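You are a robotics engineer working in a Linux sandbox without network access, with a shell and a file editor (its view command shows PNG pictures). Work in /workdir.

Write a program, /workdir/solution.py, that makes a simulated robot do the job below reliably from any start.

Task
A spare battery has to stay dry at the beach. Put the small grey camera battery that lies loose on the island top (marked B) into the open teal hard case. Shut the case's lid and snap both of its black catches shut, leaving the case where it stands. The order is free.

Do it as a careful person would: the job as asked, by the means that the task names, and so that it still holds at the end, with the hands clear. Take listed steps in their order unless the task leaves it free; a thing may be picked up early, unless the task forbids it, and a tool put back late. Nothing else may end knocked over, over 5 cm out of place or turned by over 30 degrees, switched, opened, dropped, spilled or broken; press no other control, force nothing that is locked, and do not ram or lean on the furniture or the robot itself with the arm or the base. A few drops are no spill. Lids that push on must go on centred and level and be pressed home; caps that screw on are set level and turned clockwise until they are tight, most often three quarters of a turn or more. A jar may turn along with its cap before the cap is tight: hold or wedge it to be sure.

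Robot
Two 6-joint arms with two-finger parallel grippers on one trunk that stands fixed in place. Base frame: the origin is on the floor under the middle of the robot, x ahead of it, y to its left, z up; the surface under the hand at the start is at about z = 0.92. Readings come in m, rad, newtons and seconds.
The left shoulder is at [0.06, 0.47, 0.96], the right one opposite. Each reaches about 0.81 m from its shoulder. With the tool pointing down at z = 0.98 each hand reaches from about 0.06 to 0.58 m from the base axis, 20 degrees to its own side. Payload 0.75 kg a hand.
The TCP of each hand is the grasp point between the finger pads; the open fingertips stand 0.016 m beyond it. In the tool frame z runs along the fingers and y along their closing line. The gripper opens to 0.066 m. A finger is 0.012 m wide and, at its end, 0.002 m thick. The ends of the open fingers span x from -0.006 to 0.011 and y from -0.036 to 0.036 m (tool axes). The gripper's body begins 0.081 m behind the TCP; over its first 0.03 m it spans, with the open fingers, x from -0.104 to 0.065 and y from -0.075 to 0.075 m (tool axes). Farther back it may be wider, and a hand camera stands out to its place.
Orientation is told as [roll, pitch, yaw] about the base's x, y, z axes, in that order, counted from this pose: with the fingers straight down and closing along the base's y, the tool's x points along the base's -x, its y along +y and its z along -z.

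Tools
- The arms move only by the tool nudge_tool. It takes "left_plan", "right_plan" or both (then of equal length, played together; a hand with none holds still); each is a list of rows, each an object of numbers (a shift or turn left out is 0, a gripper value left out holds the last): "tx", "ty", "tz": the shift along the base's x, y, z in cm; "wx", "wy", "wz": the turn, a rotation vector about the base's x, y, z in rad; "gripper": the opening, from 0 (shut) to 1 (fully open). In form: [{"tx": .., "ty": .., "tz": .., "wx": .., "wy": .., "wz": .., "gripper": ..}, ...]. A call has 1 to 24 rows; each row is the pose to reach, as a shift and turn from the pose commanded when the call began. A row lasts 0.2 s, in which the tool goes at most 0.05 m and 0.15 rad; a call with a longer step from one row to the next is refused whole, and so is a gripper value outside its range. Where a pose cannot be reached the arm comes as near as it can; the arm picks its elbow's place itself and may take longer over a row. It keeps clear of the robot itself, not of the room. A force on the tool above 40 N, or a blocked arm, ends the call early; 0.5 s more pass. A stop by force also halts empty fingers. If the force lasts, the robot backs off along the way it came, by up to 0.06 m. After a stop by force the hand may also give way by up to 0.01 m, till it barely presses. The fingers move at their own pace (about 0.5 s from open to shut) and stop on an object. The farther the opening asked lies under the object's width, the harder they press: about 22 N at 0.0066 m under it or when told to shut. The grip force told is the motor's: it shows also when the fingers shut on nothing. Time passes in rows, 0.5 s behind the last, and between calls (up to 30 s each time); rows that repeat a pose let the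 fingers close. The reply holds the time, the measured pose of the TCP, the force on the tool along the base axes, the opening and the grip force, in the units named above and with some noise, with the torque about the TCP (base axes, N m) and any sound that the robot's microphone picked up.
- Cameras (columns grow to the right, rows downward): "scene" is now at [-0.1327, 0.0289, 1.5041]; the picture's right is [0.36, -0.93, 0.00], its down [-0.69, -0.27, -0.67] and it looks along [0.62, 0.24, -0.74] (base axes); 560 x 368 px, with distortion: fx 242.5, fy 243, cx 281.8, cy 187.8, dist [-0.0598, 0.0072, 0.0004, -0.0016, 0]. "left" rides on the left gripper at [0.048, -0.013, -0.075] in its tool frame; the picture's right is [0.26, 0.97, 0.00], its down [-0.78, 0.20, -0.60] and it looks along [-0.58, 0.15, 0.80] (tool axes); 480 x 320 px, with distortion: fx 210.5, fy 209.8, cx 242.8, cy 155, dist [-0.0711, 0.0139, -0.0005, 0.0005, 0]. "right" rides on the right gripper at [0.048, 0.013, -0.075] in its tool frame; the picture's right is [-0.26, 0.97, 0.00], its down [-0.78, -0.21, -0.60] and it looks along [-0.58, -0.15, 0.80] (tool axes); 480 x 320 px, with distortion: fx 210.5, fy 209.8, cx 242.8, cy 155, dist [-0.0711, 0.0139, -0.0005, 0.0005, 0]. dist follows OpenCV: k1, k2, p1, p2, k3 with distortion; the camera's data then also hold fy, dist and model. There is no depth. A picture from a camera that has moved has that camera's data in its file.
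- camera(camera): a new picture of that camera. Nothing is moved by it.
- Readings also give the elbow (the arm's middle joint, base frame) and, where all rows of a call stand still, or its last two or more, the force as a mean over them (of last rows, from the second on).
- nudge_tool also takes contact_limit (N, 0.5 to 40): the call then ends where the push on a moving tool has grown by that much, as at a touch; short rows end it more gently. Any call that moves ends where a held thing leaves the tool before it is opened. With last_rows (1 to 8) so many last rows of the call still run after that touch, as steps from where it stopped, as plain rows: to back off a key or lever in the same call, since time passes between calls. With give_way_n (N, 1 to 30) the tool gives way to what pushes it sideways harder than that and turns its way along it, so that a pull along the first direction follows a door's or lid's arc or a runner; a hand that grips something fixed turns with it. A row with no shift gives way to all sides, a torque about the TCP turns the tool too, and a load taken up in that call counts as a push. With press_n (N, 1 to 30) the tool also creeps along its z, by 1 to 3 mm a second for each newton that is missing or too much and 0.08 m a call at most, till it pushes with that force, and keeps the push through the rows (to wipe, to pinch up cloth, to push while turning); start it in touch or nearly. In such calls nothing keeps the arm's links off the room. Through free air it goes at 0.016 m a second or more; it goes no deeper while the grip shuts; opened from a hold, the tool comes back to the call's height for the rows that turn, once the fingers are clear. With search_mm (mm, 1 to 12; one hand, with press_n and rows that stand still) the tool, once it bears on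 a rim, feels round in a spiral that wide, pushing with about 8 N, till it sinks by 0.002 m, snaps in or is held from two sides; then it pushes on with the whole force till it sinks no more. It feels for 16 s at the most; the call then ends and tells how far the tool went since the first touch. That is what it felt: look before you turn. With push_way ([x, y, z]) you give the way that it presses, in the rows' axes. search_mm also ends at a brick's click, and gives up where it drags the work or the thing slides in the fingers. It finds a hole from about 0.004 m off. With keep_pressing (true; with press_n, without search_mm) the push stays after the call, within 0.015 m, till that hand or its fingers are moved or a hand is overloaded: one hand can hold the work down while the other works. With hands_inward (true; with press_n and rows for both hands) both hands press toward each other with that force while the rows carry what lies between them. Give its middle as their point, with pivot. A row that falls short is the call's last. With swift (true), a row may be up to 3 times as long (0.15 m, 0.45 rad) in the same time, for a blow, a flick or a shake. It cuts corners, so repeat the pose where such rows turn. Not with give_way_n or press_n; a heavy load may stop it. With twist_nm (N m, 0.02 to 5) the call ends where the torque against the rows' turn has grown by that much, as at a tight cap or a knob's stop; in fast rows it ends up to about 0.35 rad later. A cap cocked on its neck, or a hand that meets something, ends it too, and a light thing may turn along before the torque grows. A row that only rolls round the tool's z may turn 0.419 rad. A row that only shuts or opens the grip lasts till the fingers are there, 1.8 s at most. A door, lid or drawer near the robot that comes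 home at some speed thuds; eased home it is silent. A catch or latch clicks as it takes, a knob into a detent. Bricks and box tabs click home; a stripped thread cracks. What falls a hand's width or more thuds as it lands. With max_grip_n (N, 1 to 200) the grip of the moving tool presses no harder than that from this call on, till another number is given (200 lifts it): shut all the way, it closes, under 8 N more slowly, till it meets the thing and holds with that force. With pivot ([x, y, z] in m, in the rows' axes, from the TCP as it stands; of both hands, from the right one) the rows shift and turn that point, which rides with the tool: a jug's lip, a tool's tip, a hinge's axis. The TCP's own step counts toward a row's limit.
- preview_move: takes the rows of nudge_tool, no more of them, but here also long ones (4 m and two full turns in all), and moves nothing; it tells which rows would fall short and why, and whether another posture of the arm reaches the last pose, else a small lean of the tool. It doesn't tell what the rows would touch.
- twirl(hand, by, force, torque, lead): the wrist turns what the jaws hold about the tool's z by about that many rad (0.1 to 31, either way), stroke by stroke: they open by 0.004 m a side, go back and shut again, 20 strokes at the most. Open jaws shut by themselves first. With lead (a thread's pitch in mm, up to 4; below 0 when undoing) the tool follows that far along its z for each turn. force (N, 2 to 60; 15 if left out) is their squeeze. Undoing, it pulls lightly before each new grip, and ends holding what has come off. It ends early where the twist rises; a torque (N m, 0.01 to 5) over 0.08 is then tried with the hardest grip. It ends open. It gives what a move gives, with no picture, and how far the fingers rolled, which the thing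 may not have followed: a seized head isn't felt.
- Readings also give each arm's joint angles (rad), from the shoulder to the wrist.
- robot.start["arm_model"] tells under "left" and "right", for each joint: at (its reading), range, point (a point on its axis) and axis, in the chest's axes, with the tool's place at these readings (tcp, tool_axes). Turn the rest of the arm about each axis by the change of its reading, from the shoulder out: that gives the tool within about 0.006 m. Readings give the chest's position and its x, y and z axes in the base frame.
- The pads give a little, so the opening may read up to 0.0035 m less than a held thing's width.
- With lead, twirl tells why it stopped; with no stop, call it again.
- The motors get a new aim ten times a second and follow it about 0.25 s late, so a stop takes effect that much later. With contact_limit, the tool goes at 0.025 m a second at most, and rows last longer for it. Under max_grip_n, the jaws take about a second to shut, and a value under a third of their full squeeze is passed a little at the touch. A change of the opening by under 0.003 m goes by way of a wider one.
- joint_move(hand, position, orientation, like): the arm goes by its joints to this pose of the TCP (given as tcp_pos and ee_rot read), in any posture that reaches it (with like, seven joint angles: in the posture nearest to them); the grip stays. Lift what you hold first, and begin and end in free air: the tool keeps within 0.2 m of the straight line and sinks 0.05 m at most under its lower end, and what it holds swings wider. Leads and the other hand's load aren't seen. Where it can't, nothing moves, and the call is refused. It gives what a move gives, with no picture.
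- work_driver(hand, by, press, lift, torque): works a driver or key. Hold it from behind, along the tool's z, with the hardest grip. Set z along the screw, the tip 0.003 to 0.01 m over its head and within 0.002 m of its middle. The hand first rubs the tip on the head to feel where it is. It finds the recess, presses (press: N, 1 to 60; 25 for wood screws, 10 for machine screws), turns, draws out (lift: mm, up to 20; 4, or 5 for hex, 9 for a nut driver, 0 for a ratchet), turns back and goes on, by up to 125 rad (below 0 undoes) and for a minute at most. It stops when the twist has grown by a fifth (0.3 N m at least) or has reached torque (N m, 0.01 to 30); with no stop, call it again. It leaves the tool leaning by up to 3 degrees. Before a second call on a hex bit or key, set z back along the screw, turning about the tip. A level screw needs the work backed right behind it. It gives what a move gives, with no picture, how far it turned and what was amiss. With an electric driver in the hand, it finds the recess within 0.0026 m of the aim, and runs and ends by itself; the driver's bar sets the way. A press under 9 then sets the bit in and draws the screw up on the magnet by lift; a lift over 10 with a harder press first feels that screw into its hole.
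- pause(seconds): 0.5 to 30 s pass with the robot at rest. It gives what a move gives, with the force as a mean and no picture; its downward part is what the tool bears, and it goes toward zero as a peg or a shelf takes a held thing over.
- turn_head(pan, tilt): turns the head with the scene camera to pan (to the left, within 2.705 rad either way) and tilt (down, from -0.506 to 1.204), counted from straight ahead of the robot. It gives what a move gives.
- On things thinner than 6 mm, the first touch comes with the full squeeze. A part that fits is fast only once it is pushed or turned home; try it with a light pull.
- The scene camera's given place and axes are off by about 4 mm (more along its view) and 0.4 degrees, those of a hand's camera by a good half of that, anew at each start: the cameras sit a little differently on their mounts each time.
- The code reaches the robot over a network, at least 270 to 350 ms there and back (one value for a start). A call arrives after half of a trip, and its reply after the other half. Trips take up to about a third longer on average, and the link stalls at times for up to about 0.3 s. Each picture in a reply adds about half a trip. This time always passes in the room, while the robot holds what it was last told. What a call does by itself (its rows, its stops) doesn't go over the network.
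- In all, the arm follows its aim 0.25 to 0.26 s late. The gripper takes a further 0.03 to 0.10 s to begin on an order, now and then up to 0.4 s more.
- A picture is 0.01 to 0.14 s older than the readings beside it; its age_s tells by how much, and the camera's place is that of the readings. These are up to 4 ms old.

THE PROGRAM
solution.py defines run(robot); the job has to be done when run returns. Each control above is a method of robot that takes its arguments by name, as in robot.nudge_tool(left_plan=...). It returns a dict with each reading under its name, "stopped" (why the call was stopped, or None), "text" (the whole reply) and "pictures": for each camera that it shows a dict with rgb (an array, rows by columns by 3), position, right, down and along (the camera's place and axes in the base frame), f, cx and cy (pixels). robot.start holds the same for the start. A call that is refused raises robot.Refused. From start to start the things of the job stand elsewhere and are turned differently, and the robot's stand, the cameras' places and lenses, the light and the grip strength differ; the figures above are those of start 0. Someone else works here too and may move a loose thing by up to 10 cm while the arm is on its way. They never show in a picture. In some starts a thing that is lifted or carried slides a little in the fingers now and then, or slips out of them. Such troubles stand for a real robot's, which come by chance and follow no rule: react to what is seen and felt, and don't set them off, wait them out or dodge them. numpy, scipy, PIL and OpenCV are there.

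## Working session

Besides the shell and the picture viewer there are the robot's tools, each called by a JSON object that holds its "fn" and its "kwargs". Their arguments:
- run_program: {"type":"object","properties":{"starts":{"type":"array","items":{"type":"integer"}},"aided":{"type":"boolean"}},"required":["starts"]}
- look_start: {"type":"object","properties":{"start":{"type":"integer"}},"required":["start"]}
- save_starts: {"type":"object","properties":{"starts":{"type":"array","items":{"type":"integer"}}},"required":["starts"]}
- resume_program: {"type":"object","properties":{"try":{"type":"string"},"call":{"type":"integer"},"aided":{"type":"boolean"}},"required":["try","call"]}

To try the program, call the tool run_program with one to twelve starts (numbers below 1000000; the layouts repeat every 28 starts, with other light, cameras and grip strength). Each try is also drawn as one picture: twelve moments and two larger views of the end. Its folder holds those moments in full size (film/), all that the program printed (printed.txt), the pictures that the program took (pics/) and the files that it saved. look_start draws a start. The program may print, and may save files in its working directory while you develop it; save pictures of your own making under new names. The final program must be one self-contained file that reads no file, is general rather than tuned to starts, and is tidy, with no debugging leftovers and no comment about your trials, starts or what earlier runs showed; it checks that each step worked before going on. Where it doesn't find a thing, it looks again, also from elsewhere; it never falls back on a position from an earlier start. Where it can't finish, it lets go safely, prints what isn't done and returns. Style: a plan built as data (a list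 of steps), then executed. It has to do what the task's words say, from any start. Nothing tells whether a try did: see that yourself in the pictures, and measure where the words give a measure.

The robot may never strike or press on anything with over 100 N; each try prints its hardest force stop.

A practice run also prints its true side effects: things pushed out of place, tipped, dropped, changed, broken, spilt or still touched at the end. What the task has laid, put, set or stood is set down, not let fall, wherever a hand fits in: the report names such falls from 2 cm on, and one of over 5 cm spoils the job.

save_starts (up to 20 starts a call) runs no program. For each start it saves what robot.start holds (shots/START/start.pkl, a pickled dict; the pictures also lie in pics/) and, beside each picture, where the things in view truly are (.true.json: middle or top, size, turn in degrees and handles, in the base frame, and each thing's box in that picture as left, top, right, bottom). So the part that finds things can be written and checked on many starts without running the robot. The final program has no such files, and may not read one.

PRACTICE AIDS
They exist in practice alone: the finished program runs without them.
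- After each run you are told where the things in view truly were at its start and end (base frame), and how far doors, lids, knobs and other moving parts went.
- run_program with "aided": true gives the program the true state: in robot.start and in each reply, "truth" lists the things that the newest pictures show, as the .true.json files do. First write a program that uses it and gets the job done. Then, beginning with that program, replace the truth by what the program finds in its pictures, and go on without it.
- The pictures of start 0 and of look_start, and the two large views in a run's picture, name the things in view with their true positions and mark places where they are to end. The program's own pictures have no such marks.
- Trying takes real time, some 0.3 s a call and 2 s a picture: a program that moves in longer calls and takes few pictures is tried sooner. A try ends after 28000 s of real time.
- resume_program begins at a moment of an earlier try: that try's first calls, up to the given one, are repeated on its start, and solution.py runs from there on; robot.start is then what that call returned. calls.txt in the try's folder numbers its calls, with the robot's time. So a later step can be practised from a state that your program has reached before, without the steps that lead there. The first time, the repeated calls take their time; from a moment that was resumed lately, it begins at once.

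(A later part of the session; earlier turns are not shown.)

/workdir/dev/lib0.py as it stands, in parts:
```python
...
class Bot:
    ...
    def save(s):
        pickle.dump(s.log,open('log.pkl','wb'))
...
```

View /workdir/dev/m19600.png

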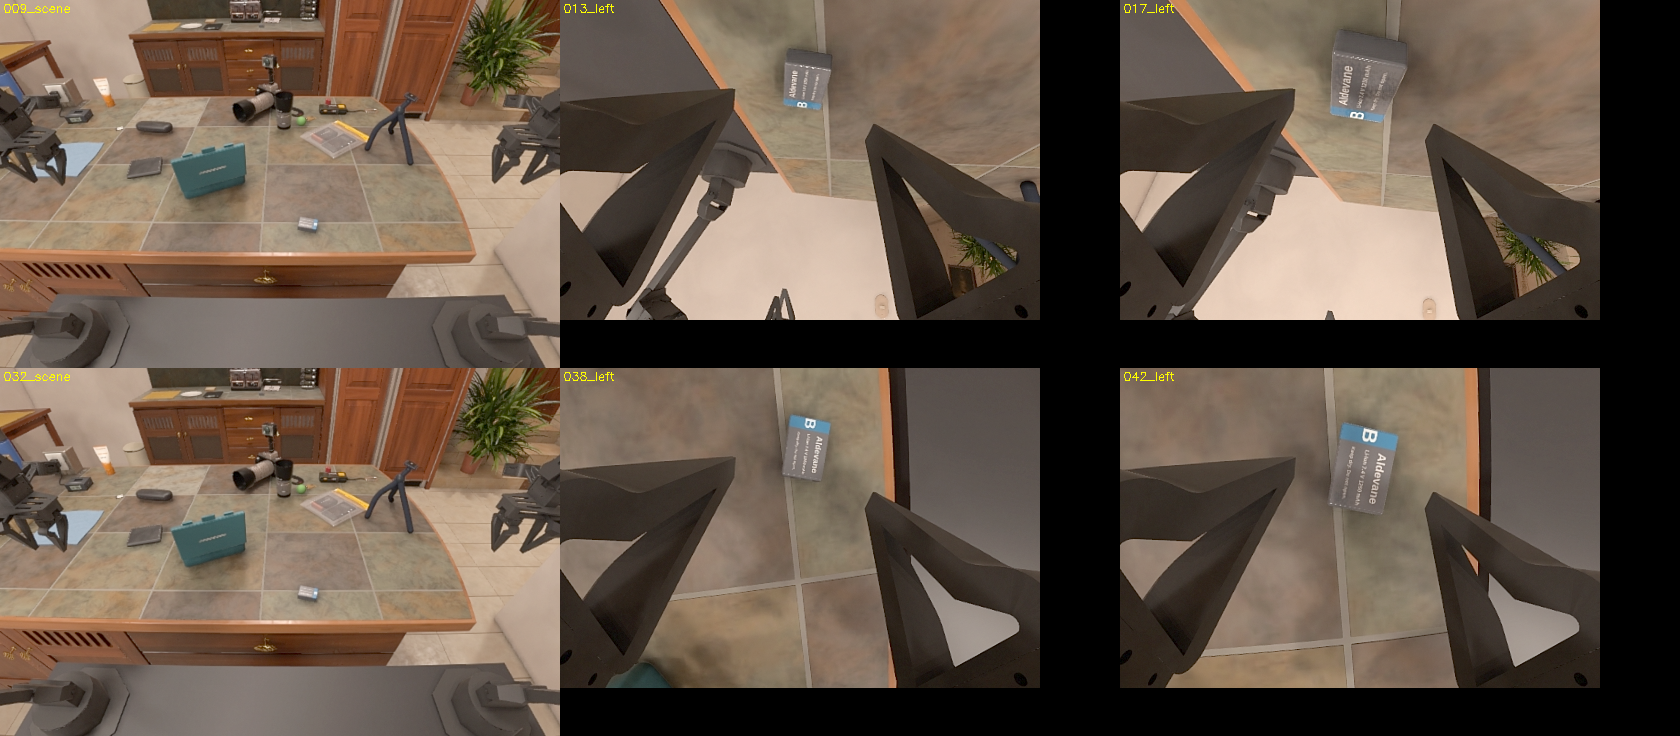

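View /workdir/dev/m19605.png

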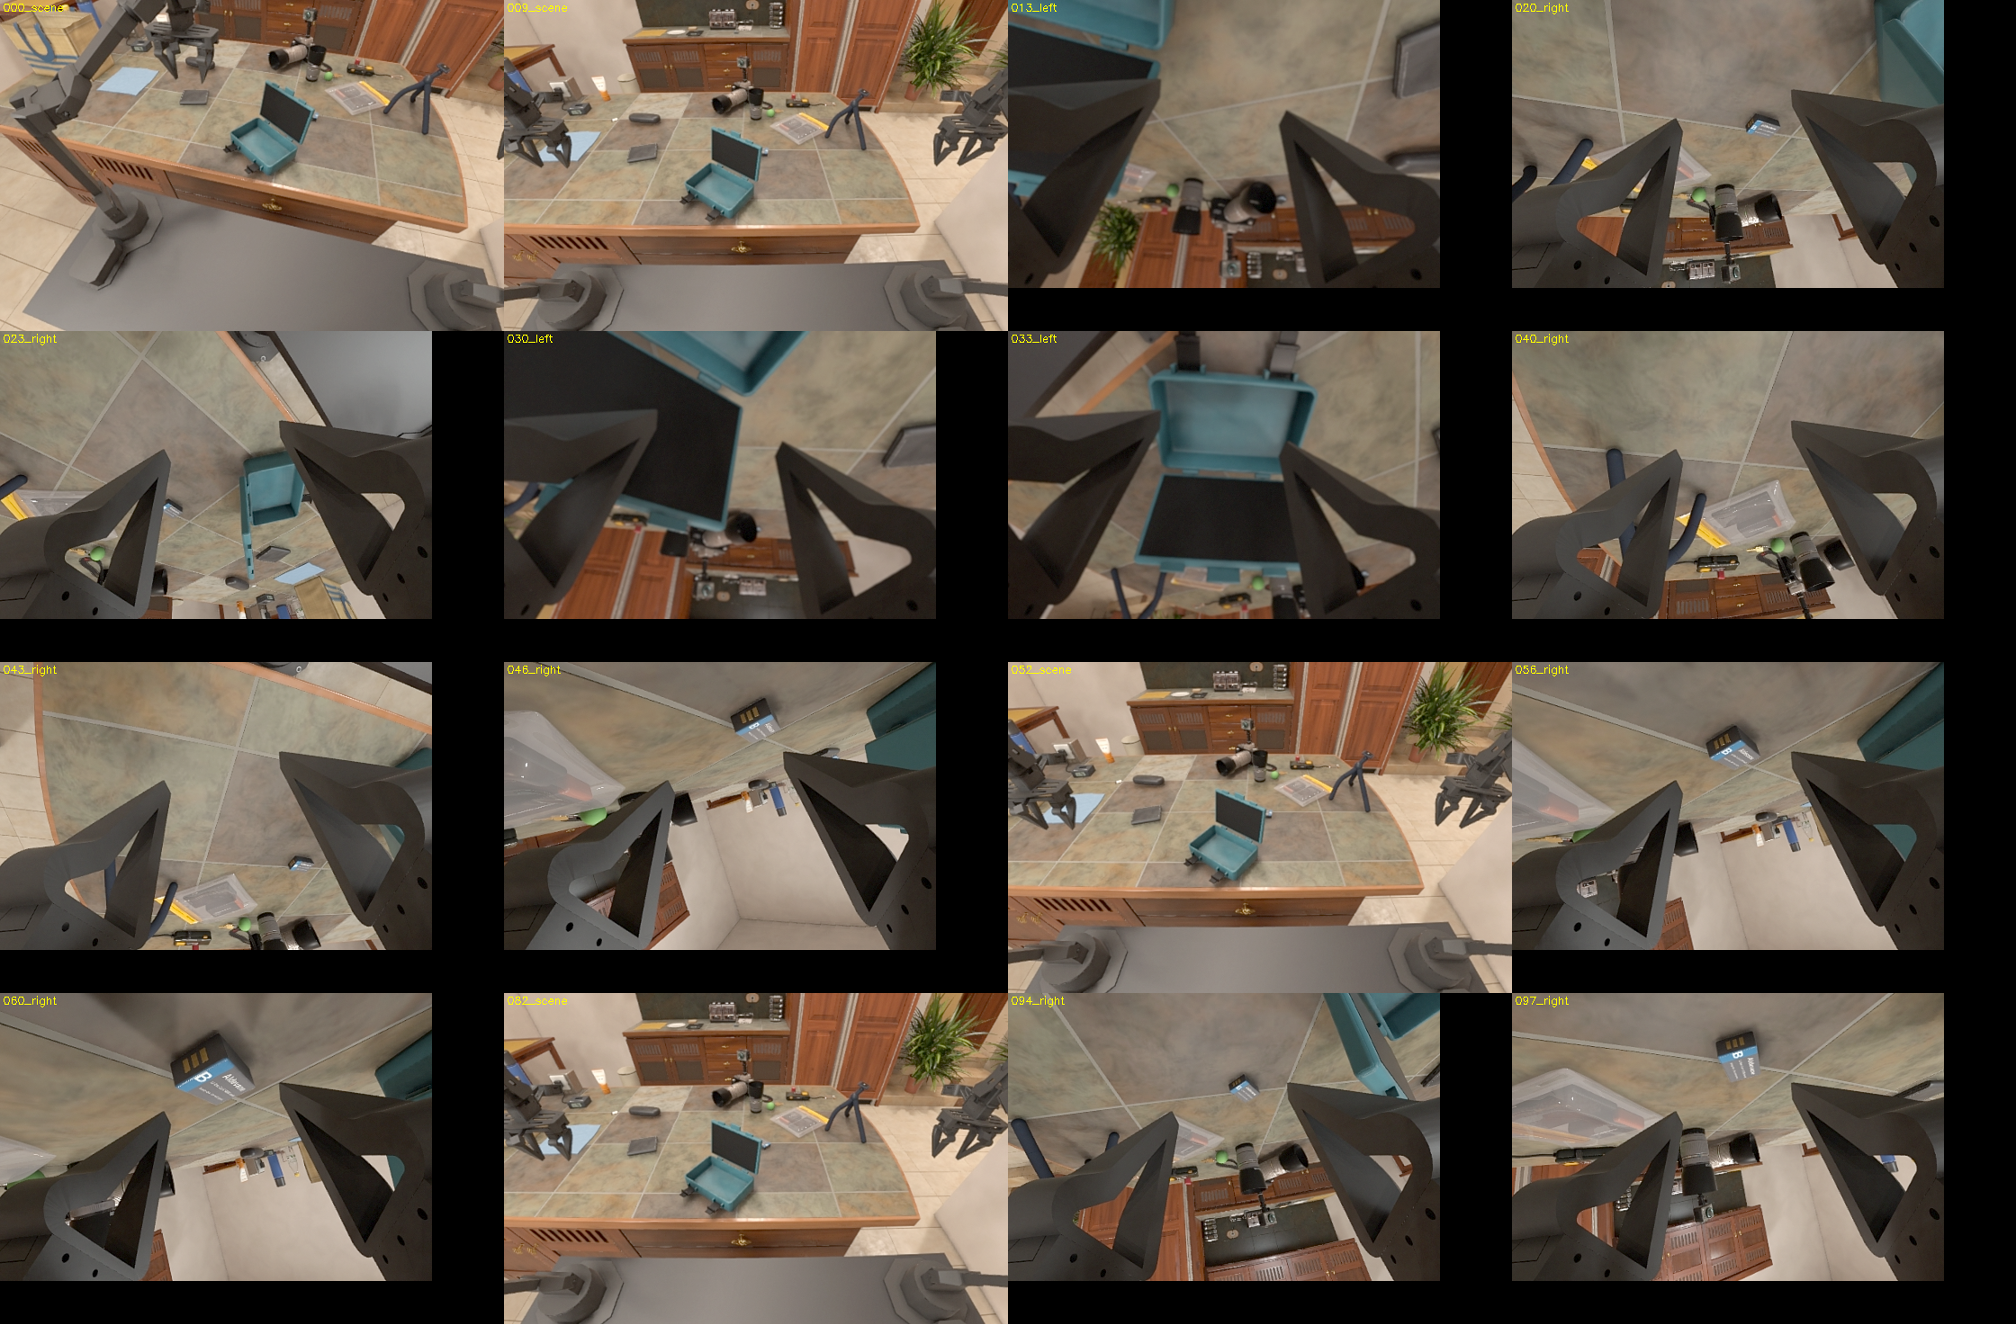

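```bash
cd /workdir && cmp solution.py dev/final_041.py && echo same; ls runs/043_start19600/film runs/043_start19600/pics | head -60; cat dev/mont.py; cat dev/build.sh; ls dev/src; wc -l dev/src/*
```

```text
same
runs/043_start19600/film:
00_0s.png
01_28s.png
02_46s.png
03_77s.png
04_101s.png
05_120s.png
06_135s.png
07_155s.png
08_182s.png
09_215s.png
10_261s.png
11_301s.png

runs/043_start19600/pics:
000_left.json
000_left.png
000_right.json
000_right.png
000_scene.json
000_scene.png
006_left.json
006_left.png
007_right.json
007_right.png
009_scene.json
009_scene.png
013_left.json
013_left.png
017_left.json
017_left.png
032_scene.json
032_scene.png
038_left.json
038_left.png
042_left.json
042_left.png
058_left.json
058_left.png
076_left.json
076_left.png
081_scene.json
081_scene.png
084_left.json
084_left.png
096_scene.json
096_scene.png
099_left.json
099_left.png
103_left.json
103_left.png
115_left.json
115_left.png
117_left.json
117_left.png
122_left.json
122_left.png
137_left.json
137_left.png
140_left.json
import sys,cv2,numpy as np
def prep(im,gamma=0.65): return (255*(im/255.)**gamma).astype(np.uint8)
def mont(ims,cols,out,scale=1):
    ims=[cv2.resize(i,None,fx=scale,fy=scale,interpolation=cv2.INTER_CUBIC) for i in ims]
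    H=max(i.shape[0] for i in ims);W=max(i.shape[1] for i in ims)
    ims=[cv2.copyMakeBorder(i,0,H-i.shape[0],0,W-i.shape[1],0) for i in ims]
    while len(ims)%cols: ims.append(ims[0]*0)
    cv2.imwrite(out,np.vstack([np.hstack(ims[i:i+cols]) for i in range(0,len(ims),cols)]))
if __name__=='__main__':
    cols=int(sys.argv[1]);sc=float(sys.argv[2])
    ims=[]
    for f in sys.argv[3:]:
        im=prep(cv2.imread(f)); cv2.putText(im,f.split('/')[-1][:-4],(3,12),0,0.4,(0,255,255),1); ims.append(im)
    mont(ims,cols,'/workdir/dev/m.png',sc)
#!/bin/bash
cd /workdir; cat dev/src/*.py > solution.py
[ "$1" = final ] || cat dev/debug.py >> solution.py
python3 -m py_compile solution.py && wc -l solution.py
a_geometry.py
b_models.py
c_vision.py
d_planning.py
e_arm.py
f_job.py
  145 dev/src/a_geometry.py
  146 dev/src/b_models.py
  395 dev/src/c_vision.py
  309 dev/src/d_planning.py
  149 dev/src/e_arm.py
  405 dev/src/f_job.py
 1549 total
```

```bash
cd /workdir && python3 - <<'E'
from PIL import Image, ImageDraw
P='runs/043_start19605/pics/'
ims=[]
for n in ['009','052','082','124']:
    im=Image.open(P+n+'_scene.png').convert('RGB').crop((260,145,320,195)).resize((480,400),Image.BICUBIC)
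    ImageDraw.Draw(im).text((4,4),n,fill=(255,255,0)); ims.append(im)
W=Image.new('RGB',(480*4,400))
for i,im in enumerate(ims): W.paste(im,(480*i,0))
W.save('dev/z19605.png')
E
```

```text
(no output)
```

View /workdir/dev/z19605.png

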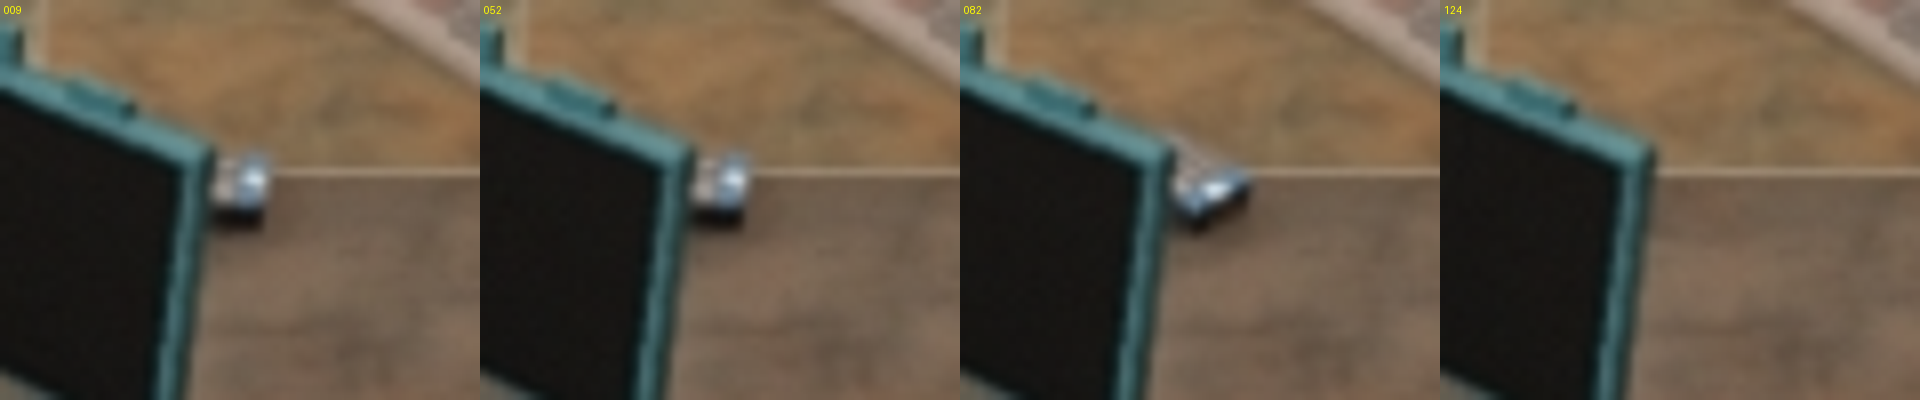

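View /workdir/runs/043_start19600/film/02_46s.png

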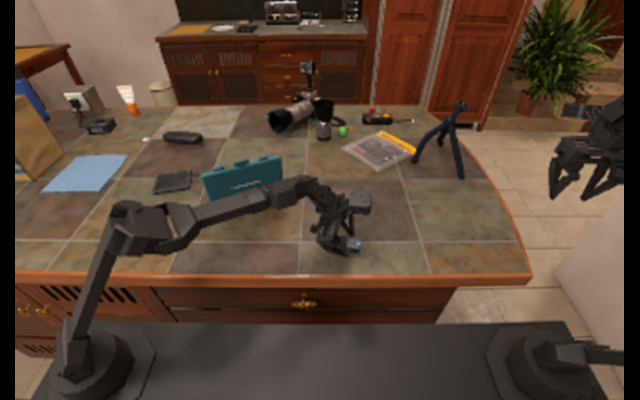

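```bash
cd /workdir && cat dev/src/e_arm.py dev/src/f_job.py
```

```text
# ---------------------------------------------------------------------------- what is known

class Belief:
    """One Gaussian estimate of the things' places and of the errors in the robot's readings."""
    CASE, BATTERY, HEAD = np.arange(6), np.arange(6, 9), np.arange(9, 15)
    JOINTS = {"left": np.arange(15, 21), "right": np.arange(21, 27)}

    def __init__(self):
        joints = [0.012, 0.015, 0.02, 0.035, 0.035, 0.035]
        self.values = np.zeros(27)
        self.spread = np.diag(np.square([1.0] * 9 + [0.003] * 3 + [0.006] * 3 + joints * 2))

    def loosen(self, part, amounts):
        self.spread[part, part] += np.square(amounts)

    def replace(self, part, values, amounts):
        self.values[part] = values
        self.spread[part, :] = self.spread[:, part] = 0
        self.loosen(part, amounts)


# ---------------------------------------------------------------------------- moving an arm

DEAD_BAND = np.array([0.002, 0.013, 0.006, 0.002, 0.002, 0.002])
PARKED = np.array([0.0, -0.45, 1.6, 0.0, 1.95, 0.0])


class Arm:
    """One arm. Its moves make up for the errors of its readings and for its joints' friction."""

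    def __init__(self, robot, side, belief):
        start = robot.start
        self.robot, self.side, self.belief, self.part = robot, side, belief, Belief.JOINTS[side]
        self.shoulder = np.add(start["chest position"], start["arm_model"][side]["point"][1])
        self.read(start)
        self.command, self.asked, self.last_seen = self.read_pose, self.readings, self.readings
        self.sag, self.way = np.zeros(6), np.zeros(6)
        self.parked, self.grasp, self.tried = False, None, []
        self.nominal_mount = inverse(self.read_pose) @ Picture(start["pictures"][side]).pose
        self.mount, self.palm = self.nominal_mount, palm_points(self.nominal_mount)

    def read(self, reply):
        turn = Rotation.from_euler("xyz", reply[f"{self.side}_ee_rot"]).as_matrix()
        self.read_pose = pose_of(turn, reply[f"{self.side}_tcp_pos"]) @ FINGERS_DOWN
        self.readings = joint_angles(self.shoulder, self.read_pose)
        self.width = reply[f"{self.side}_grip_width"]
        self.squeeze = reply[f"{self.side}_grip_force"]
        self.clicked = "click" in reply["text"]
        if self.width < 0.012:
            self.grasp = None

    @property
    def joints(self):
        return self.readings + self.belief.values[self.part]

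    @property
    def pose(self):
        return tool_pose(self.shoulder, self.joints)

    @property
    def load(self):
        """The corners of the held battery in the tool frame; none if the hand is empty."""
        if self.grasp is None:
            return np.zeros((0, 3))
        return apply(inverse(GRASPS[self.grasp]), BATTERY_POINTS)

    def posture(self, pose):
        joints = joint_angles(self.shoulder, pose)
        if np.any((joints < JOINT_LOW) | (joints > JOINT_HIGH)):
            raise Setback(f"the {self.side} arm does not reach that far")
        return joints

    def send(self, poses, opening):
        """Command these tool poses, one a row."""
        for first in range(0, len(poses), 24):
            some, plan = np.array(poses[first:first + 24]), []
            for move, turn in zip(*difference(self.command, some)):
                plan.append(dict(zip(("tx", "ty", "tz", "wx", "wy", "wz"),
                                     np.r_[100 * move, turn].tolist())))
                if opening is not None:
                    plan[-1]["gripper"] = float(np.clip(opening / FULL_OPENING, 0, 1))
            reply = self.robot.nudge_tool(**{f"{self.side}_plan": plan})
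            self.read(reply)
            self.command, self.parked = some[-1], False
            if reply["stopped"] or "out of reach" in reply["text"]:
                self.command, self.asked = self.read_pose, self.readings
                raise Setback(reply["stopped"] or f"the {self.side} arm fell short")

    def rows_between(self, start, end, pace):
        move, turn = difference(*(tool_pose(self.shoulder, np.linspace(start, end, 9)[part])
                                  for part in (slice(8), slice(1, 9))))
        count = 8 * max(np.linalg.norm(move, axis=1).max() / pace,
                        np.linalg.norm(turn, axis=1).max() / 0.13)
        steps = np.linspace(start, end, int(count + 0.95) + 1)[1:]
        return list(tool_pose(self.shoulder, steps))

    def follow(self, postures, pace=0.04, opening=None, touching=False):
        """Go through postures, each leg straight in the joints, at most pace metres a row.

        A joint that turns back is first led across its dead band. Unless the hand is touching
        something, what the joints fall short by is taken for sag and made up for from then on.
        """
        aim, rows = joint_angles(self.shoulder, self.command), []
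        for posture in postures:
            wanted = posture - self.belief.values[self.part]
            change = wanted - self.asked
            self.way = np.where(np.abs(change) > 0.002, np.sign(change), self.way)
            lead = self.sag + self.way * DEAD_BAND
            rows += self.rows_between(aim, self.asked + lead, 0.04)
            rows += self.rows_between(self.asked + lead, wanted + lead, pace)
            aim, self.asked = wanted + lead, wanted
        self.send(rows or [self.command], opening)
        if not touching:
            self.sag = np.clip(self.sag + self.asked - self.readings, -0.05, 0.05)
            self.asked = self.readings

    def settle(self, pose):
        for _ in range(3):
            if apart(self.pose, pose) > 0.002:
                self.follow([self.posture(pose)], pace=0.015)

    def glide(self, pose, step=0.015, touching=False):
        """Go straight to a pose in short calls, each of which corrects the one before."""
        start, (move, turn) = self.pose, difference(self.pose, pose)
        for part in np.linspace(0, 1, int(apart(start, pose) / step) + 2)[1:]:
            next_pose = pose_of(Rotation.from_rotvec(part * turn).as_matrix() @ start[:3, :3],
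                                start[:3, 3] + part * move)
            self.follow([self.posture(next_pose)], step / 2, touching=touching and part == 1)
            if apart(self.pose, next_pose) > 0.02:
                raise Setback(f"something is in the way of the {self.side} hand")

    def grip(self, opening):
        self.send([self.command], opening)

    def go_to(self, goal, boxes, opening=None):
        """Travel clear of the boxes to a posture; from the parking place, swing round first."""
        if self.parked:
            self.follow([np.r_[goal[0], PARKED[1:]]], opening=opening)
        fingers = np.vstack([finger_points(max(self.width, opening or 0)), self.load])
        loaded = self.grasp is not None
        self.follow(route(self, goal, boxes, fingers, loaded), 0.025 if loaded else 0.04, opening)

    def park(self, boxes):
        if not self.parked:
            self.go_to(np.r_[self.joints[0], PARKED[1:]], boxes)
            self.follow([PARKED], opening=FULL_OPENING if self.grasp is None else None)
            self.parked = True


# ---------------------------------------------------------------------------- looking

LOOKOUT_POINTS = [(x, y, TABLE) for y in (-0.1, 0.12, -0.3, 0.34) for x in (0.55, 0.36)]
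RAISED_CATCH, SHUT = radians(46), radians(7)
SURE = 2  # signs that a catch has taken: its click gives both, a look gives or takes away one


class Workplace:
    """The robot's arms and cameras, and what they have found out so far."""

    def __init__(self, robot):
        self.robot, self.belief = robot, Belief()
        self.arms = [Arm(robot, side, self.belief) for side in ("left", "right")]
        self.overview, self.stance = None, STANCES[0]
        self.case_found = False
        self.sightings = []  # whether each sighting of the battery since its last grip held good
        self.battery_astray = False  # gripped, and not known to have been set down
        self.battery_stowed = False
        self.last_put = []  # the place on the table where the battery was last set down, if any
        self.signs = dict.fromkeys(CATCHES, 0)

    @property
    def case(self):
        return Case(self.belief.values[Belief.CASE])

    @property
    def boxes(self):
        return self.case.boxes() if self.case_found else [ROOM_FOR_CASE]

    @property
    def battery(self):
        return standing_at(self.belief.values[Belief.BATTERY]) @ self.stance

    @property
    def loose_catches(self):
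        return [link for link in CATCHES if self.signs[link] < SURE]

    def park(self, but=None):
        for arm in self.arms:
            if arm is not but:
                arm.park(self.boxes)

    def approach(self, path, frame):
        """Bring the path's arm, with the other one parked, to the first pose of the path."""
        if not np.isfinite(path.cost):
            raise Setback("neither arm can get at it")
        arm = path.arm
        self.park(but=arm)
        arm.tried.append(arm.posture(frame @ path.poses[0]))
        arm.go_to(arm.tried[-1], self.boxes, path.opening if arm.grasp is None else None)
        return arm

    def picture(self, arm=None):
        """A new picture from an arm's camera or, without an arm, from the head's."""
        name = arm.side if arm else "scene"
        picture = Picture(self.robot.camera(camera=name)["pictures"][name])
        said = picture.pose
        if arm:
            readings = joint_angles(arm.shoulder, said @ inverse(arm.nominal_mount))
            travelled = min(np.abs(readings - arm.last_seen).max(), 1.0)
            self.belief.loosen(arm.part, (0.15 + travelled) * np.repeat([0.005, 0.012], 3))
            arm.last_seen = readings
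            picture.pose_at = lambda v: tool_pose(arm.shoulder, readings + v[arm.part]) @ arm.mount
            for side in (1, -1):
                finger = np.vstack(finger_rings(arm.width, side)[:2])
                picture.hide(apply(said @ inverse(arm.mount), finger), 5)
            if arm.grasp is not None:
                picture.hide(apply(said @ inverse(arm.mount), arm.load), 12)
        else:
            picture.pose_at = lambda v: said @ moved(v[Belief.HEAD])
        picture.pose = picture.pose_at(self.belief.values)
        return picture

    def lookouts(self, points):
        """Pictures from the hands' cameras, looking down on one point after another."""
        for point in points:
            path = best_of(look_down(arm, point, self.boxes) for arm in self.arms)
            if np.isfinite(path.cost):
                yield self.picture(self.approach(path, shift(*point)))

    def search_case(self, picture):
        """Look for the case all over a picture; say whether it was found."""
        known = self.case.values
        if self.case_found:
            guesses = [self.case] + rough_cases(picture, known[2] + degrees_from(-60, 60, 10),
                                                degrees_from(0, 120, 20), known[4:])
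        else:
            guesses = rough_cases(picture, degrees_from(0, 350, 10), [OPEN_LID], [OPEN_CATCH] * 2)
        fits = []
        for guess in guesses[:24]:
            trial = deepcopy(self.belief)
            trial.replace(Belief.CASE, guess.values, [0.02, 0.02, 0.2, 0.15, 0.03, 0.03])
            fits.append(fit_case(picture, trial.values, trial.spread, (6, 6, 4, 3, 2, 2)))
            if len(fits) >= 4 and max(quality for quality, _, _ in fits) > 0.8:
                break
        return self.accept(picture, fits, 0.7)

    def accept(self, picture, fits, least):
        """Take over the best of some fits of the case, if it is good enough."""
        quality, values, spread = max(fits, key=lambda fit: fit[0], default=(0, None, None))
        if quality >= least:
            self.belief.values, self.belief.spread, self.case_found = values, spread, True
        picture.pose = picture.pose_at(self.belief.values)
        return quality >= least

    def survey(self):
        """With both arms out of the way, find the case from the head or else from the hands."""
        self.park()
        self.overview = self.picture()
        if not (self.search_case(self.overview)
                or any(map(self.search_case, self.lookouts(LOOKOUT_POINTS)))):
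            raise Setback("the case is not to be seen")

    def match_case(self, picture):
        """Fit the case near its known place in a hand camera's picture; say whether it fits."""
        self.belief.loosen(Belief.CASE[:3], [0.002, 0.002, 0.01])
        fit = partial(fit_case, picture, self.belief.values, self.belief.spread)
        return (self.accept(picture, [fit((40, 20, 12, 8, 5, 3, 3)), fit((10, 8, 5, 3, 3))], 0.55)
                or self.accept(picture, [fit((40, 30, 24, 20, 16, 12, 10, 8, 5, 3, 3))], 0.7))

    def sight_case(self, arm, needed=True):
        """Place the hand against the case by its own camera; returns the picture."""
        before, picture = self.case.pose, self.picture(arm)
        in_view = Outline(picture, self.case).is_teal.sum() > 80
        if not self.match_case(picture) and (needed or in_view):
            raise Setback("the case is not where it was")
        if apart(before, self.case.pose) > 0.025:
            raise Setback("the case has been moved")
        return picture

    def sight_catch(self, arm, link, felt):
        """A catch's angle as a hand's camera shows it; the one felt holds unless that differs."""
        seen = catch_angle(self.sight_case(arm), self.case, link)
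        agrees = seen is None or abs(seen - felt) < radians(12)
        self.belief.replace(Belief.CASE[2 + link], felt if agrees else seen, 0.05)
        return seen

    def see_battery(self, picture, wanted, close=False):
        """Find the battery's label in a picture; say whether it was found."""
        finds = [(*find_label(picture, wanted, stance, close), stance)
                 for stance in (STANCES if self.battery_astray else STANCES[:1])]
        score, label, stance = max(finds, key=lambda find: find[0] + 0.05 * (find is finds[0]))
        if label is None:
            return False
        move, turn = difference(self.battery @ LABEL, label)
        expected = close and np.linalg.norm(move[:2]) < 0.03 and np.linalg.norm(turn) < 0.25
        if score < (0.55 if expected else 0.7):
            return False
        if expected:
            self.belief.loosen(Belief.BATTERY, [0.006, 0.006, 0.05])
        else:
            foot = label @ inverse(stance @ LABEL)
            values = np.r_[foot[:2, 3], np.arctan2(foot[Y, X], foot[X, X])]
            self.belief.replace(Belief.BATTERY, values, [0.05, 0.05, 0.5])
        self.stance, seen = stance, inverse(picture.pose) @ label
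        ray, distance = unit(seen[:3, 3]), np.linalg.norm(seen[:3, 3])

        def misfit(v):
            face = standing_at(v[Belief.BATTERY]) @ stance @ LABEL
            move, turn = difference(seen, inverse(picture.pose_at(v)) @ face)
            across = move - ray * (ray @ move)
            return np.r_[across / (0.004 * distance), close * (ray @ move) / (0.02 * distance),
                         turn @ picture.pose[Z, :3] / 0.03]

        belief = self.belief
        belief.values, belief.spread = solve(misfit, belief.values, belief.values, belief.spread, 1)
        return True

    def in_tray(self, point):
        x, y, _ = apply(inverse(self.case.pose), [point])[0]
        return abs(x) < 0.06 and abs(y) < 0.095

    def on_table(self, point):
        return 0.15 < point[X] < 0.78 and abs(point[Y]) < 0.5 and not self.in_tray(point)

    def find_battery(self):
        """Look for the battery from the head, unless that has misled twice, then from the hands."""
        if self.sightings and self.sightings[-1]:
            return
        if self.sightings.count(False) < 2 and self.see_battery(self.overview, self.on_table):
            return
        tray = self.case.pose[:3, 3]
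        hidden = tray + 0.2 * unit((tray - self.overview.pose[:3, 3]) * [1, 1, 0])
        first = [tray] if self.battery_astray else self.last_put
        for picture in self.lookouts([*first, hidden, *glints(self.overview)[:1], *LOOKOUT_POINTS]):
            if self.match_case(picture) and self.battery_astray:
                self.battery_stowed = shows_in_tray(picture, self.case)
            if self.battery_stowed or self.see_battery(picture, self.on_table):
                return
        raise Setback("the battery is not to be seen")

    def sight_battery(self, arm):
        """Place the hand against the battery by its own camera."""
        before, picture = self.battery, self.picture(arm)
        self.sightings.append(self.see_battery(
            picture, lambda spot: apart(before, shift(*spot)) < 0.08, close=True))
        if not self.sightings[-1]:
            raise Setback("the battery is not where it was")
        move, turn = difference(before, self.battery)
        if np.linalg.norm(move) > 0.025 or np.linalg.norm(turn) > 0.25:
            raise Setback("the battery has been moved")


# ---------------------------------------------------------------------------- the steps

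def get_ready(place):
    """Park the arms, learn where the hands' cameras sit, and find the case."""
    place.park()
    for arm in place.arms:
        pictures = [Picture(place.robot.start["pictures"][arm.side]), place.picture(arm)]
        arm.mount = camera_on_hand(pictures, arm.nominal_mount)
    place.robot.turn_head(pan=0.0, tilt=0.75)
    place.survey()


def check_hold(arm):
    if arm.grasp is None:
        raise Setback("the battery is not between the fingers")


def take_battery(place, arm, grasp):
    _, near, gripping = poses = pick_up(GRASPS[grasp])
    place.approach(Path(arm, poses, FULL_OPENING, 0.0), place.battery)
    place.sight_battery(arm)
    arm.glide(place.battery @ near, step=0.04)
    place.sight_battery(arm)
    place.sightings, place.battery_astray = [], True
    arm.settle(place.battery @ near)
    arm.glide(place.battery @ gripping, touching=True)
    arm.grip(0.0)
    if abs(arm.width - GRASP_WIDTHS[grasp]) > 0.008:
        raise Setback("the fingers have not closed squarely on the battery")
    arm.grasp = grasp
    arm.glide(shift(z=0.03) @ arm.pose, step=0.04)
    check_hold(arm)


def set_battery_down(place, path, to_tray):
    arm = place.approach(path, place.case.pose if to_tray else np.eye(4))
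    check_hold(arm)
    if to_tray:
        place.sight_case(arm, needed=False)
    above, _, down = (place.case.pose if to_tray else np.eye(4)) @ path.poses
    arm.settle(above)
    arm.glide(shift(z=0.012) @ down, step=0.02)
    check_hold(arm)
    arm.glide(shift(z=-0.003) @ down, step=0.02, touching=True)
    arm.grasp, place.battery_astray = None, to_tray
    place.last_put = [] if to_tray else [(*down[:2, 3], TABLE)]
    arm.grip(path.opening)
    arm.glide(above, step=0.025)
    arm.grip(FULL_OPENING)
    if to_tray:
        place.battery_stowed = shows_in_tray(place.sight_case(arm), place.case)


def choose_trip(place):
    """The battery's trip. If it seems just out of reach, head for a nearer spot and look there."""
    spots = bare_spots(place.overview, place.battery[:3, 3])
    farther = np.max([np.linalg.norm(spots - arm.shoulder, axis=1) for arm in place.arms], axis=0)
    for nearer in (0.0, 0.02, 0.04):
        grasp, path, to_tray = battery_trip(
            place.arms, place.case, shift(-nearer) @ place.battery, spots[np.argsort(farther)[:40]])
        if grasp is not None:
            place.belief.values[Belief.BATTERY[X]] -= nearer
            place.belief.loosen(Belief.BATTERY[X], nearer)
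            return grasp, path, to_tray
    place.sightings.append(False)
    raise Setback("neither arm can get at the battery")


def move_battery(place):
    """Carry the battery into the tray or, first, to where the other arm can take it on."""
    place.find_battery()
    if place.battery_stowed:
        return
    grasp, path, to_tray = choose_trip(place)
    take_battery(place, path.arm, grasp)
    set_battery_down(place, path, to_tray)
    place.survey()


def shut_lid(place):
    path = best_of(lid_sweep(arm, place.case, by_edge)
                   for arm in place.arms for by_edge in (False, True))
    arm = place.approach(path, place.case.pose)
    place.sight_case(arm, needed=False)
    _, ready, *sweep = place.case.pose @ path.poses
    arm.glide(ready, step=0.03)
    arm.settle(ready)
    arm.follow([arm.posture(pose) for pose in sweep], pace=0.008, touching=True)
    arm.glide(backed_off(sweep[-1], 0.04, 0.02), step=0.08)
    place.survey()


def close_in(place, path):
    """Come to a path's second pose, with a look at the case from its first and from there."""
    arm = place.approach(path, place.case.pose)
    place.sight_case(arm)
    arm.glide(place.case.pose @ path.poses[1], step=0.03)
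    place.sight_case(arm)
    arm.settle(place.case.pose @ path.poses[1])
    return arm


def raise_catch(place):
    paths = {link: best_of(catch_lift(arm, place.case, link, opening)
                           for arm in place.arms for opening in (0.045, FULL_OPENING))
             for link in CATCHES if place.case.angle(link) > RAISED_CATCH}
    link = min(paths, key=lambda link: paths[link].cost)
    arm = close_in(place, paths[link])
    far, _, under, _, risen = place.case.pose @ paths[link].poses
    arm.glide(under)
    arm.glide(risen, step=0.012)
    arm.glide(far, step=0.08)
    place.sight_catch(arm, link, felt=radians(22))


def snap_catch(place):
    link = min(place.loose_catches, key=place.case.angle)
    path = best_of(catch_pinch(arm, place.case, link) for arm in place.arms)
    arm, (far, near, standing) = close_in(place, path), path.poses
    case = place.case.pose
    arm.glide(case @ shift(z=0.004) @ standing)
    for width in PINCH_WIDTHS:
        pressing = case @ shift(z=-0.008) @ pinching(standing, width)
        arm.follow([arm.posture(pressing)], 0.005, width, touching=True)
        if arm.clicked:
            place.signs[link] = SURE
        if arm.clicked or arm.squeeze > 12:
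            break
    wider = min(arm.width + 0.012, FULL_OPENING)
    arm.follow([arm.posture(case @ pinching(near, wider))], 0.008, wider, touching=True)
    arm.follow([arm.posture(case @ far)], opening=FULL_OPENING)
    place.belief.loosen(Belief.CASE[:3], [0.005, 0.005, 0.03])
    seen = place.sight_catch(arm, link, felt=0.0 if place.signs[link] else OPEN_CATCH)
    if seen is not None:
        place.signs[link] = max(place.signs[link] + (1 if seen < SHUT else -1), 0)


def catches_raised(count):
    return lambda place: sum(place.case.angle(link) <= RAISED_CATCH for link in CATCHES) >= count


def catches_shut(count):
    return lambda place: len(CATCHES) - len(place.loose_catches) >= count


def hands_are_clear(place):
    return all(arm.parked for arm in place.arms)


def recover(place):
    """Put a held battery back, draw the hands away, and look at the table afresh."""
    for arm in place.arms:
        if arm.grasp is not None:
            places = table_places(np.array([[*place.battery[:2, 3], TABLE]]))
            path = onto_table(arm, place.case, arm.grasp, places, np.zeros(len(places)))
            set_battery_down(place, path, to_tray=False)
        elif not arm.parked:
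            arm.grip(min(arm.width + 0.012, FULL_OPENING))
            with suppress(Setback):
                arm.glide(backed_off(arm.pose, 0.04, 0.01), step=0.08)
    place.survey()


# ---------------------------------------------------------------------------- the plan

@dataclass
class Step:
    what: str
    do: callable
    is_done: callable
    tries: int = 5


def attempt(place, what, do):
    """Do something; say whether it went without a setback."""
    try:
        do(place)
    except (Setback, place.robot.Refused, ValueError) as setback:
        print(f"Trying to {what}: {setback}.")
        return False
    return True


def run(robot):
    plan = [
        Step("find the case", get_ready, lambda place: place.case_found, 2),
        Step("put the battery into the case", move_battery, lambda place: place.battery_stowed, 10),
        Step("shut the lid", shut_lid, lambda place: place.case.angle(LID) < SHUT),
        Step("raise one catch", raise_catch, catches_raised(1)),
        Step("snap one catch shut", snap_catch, catches_shut(1)),
        Step("raise the other catch", raise_catch, catches_raised(2)),
        Step("snap the other catch shut", snap_catch, catches_shut(2)),
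        Step("take the hands away", Workplace.park, hands_are_clear)]
    place = Workplace(robot)
    while (left := [step for step in plan if not step.is_done(place)]) and left[0].tries:
        step = left[0]
        step.tries -= 1
        if not attempt(place, step.what, step.do):
            any(attempt(place, "draw back", recover) for _ in range(3))
    if left:
        attempt(place, "take the hands away", Workplace.park)
    print("Not done: " + "; ".join(step.what for step in left) if left else "The job is done.")
```

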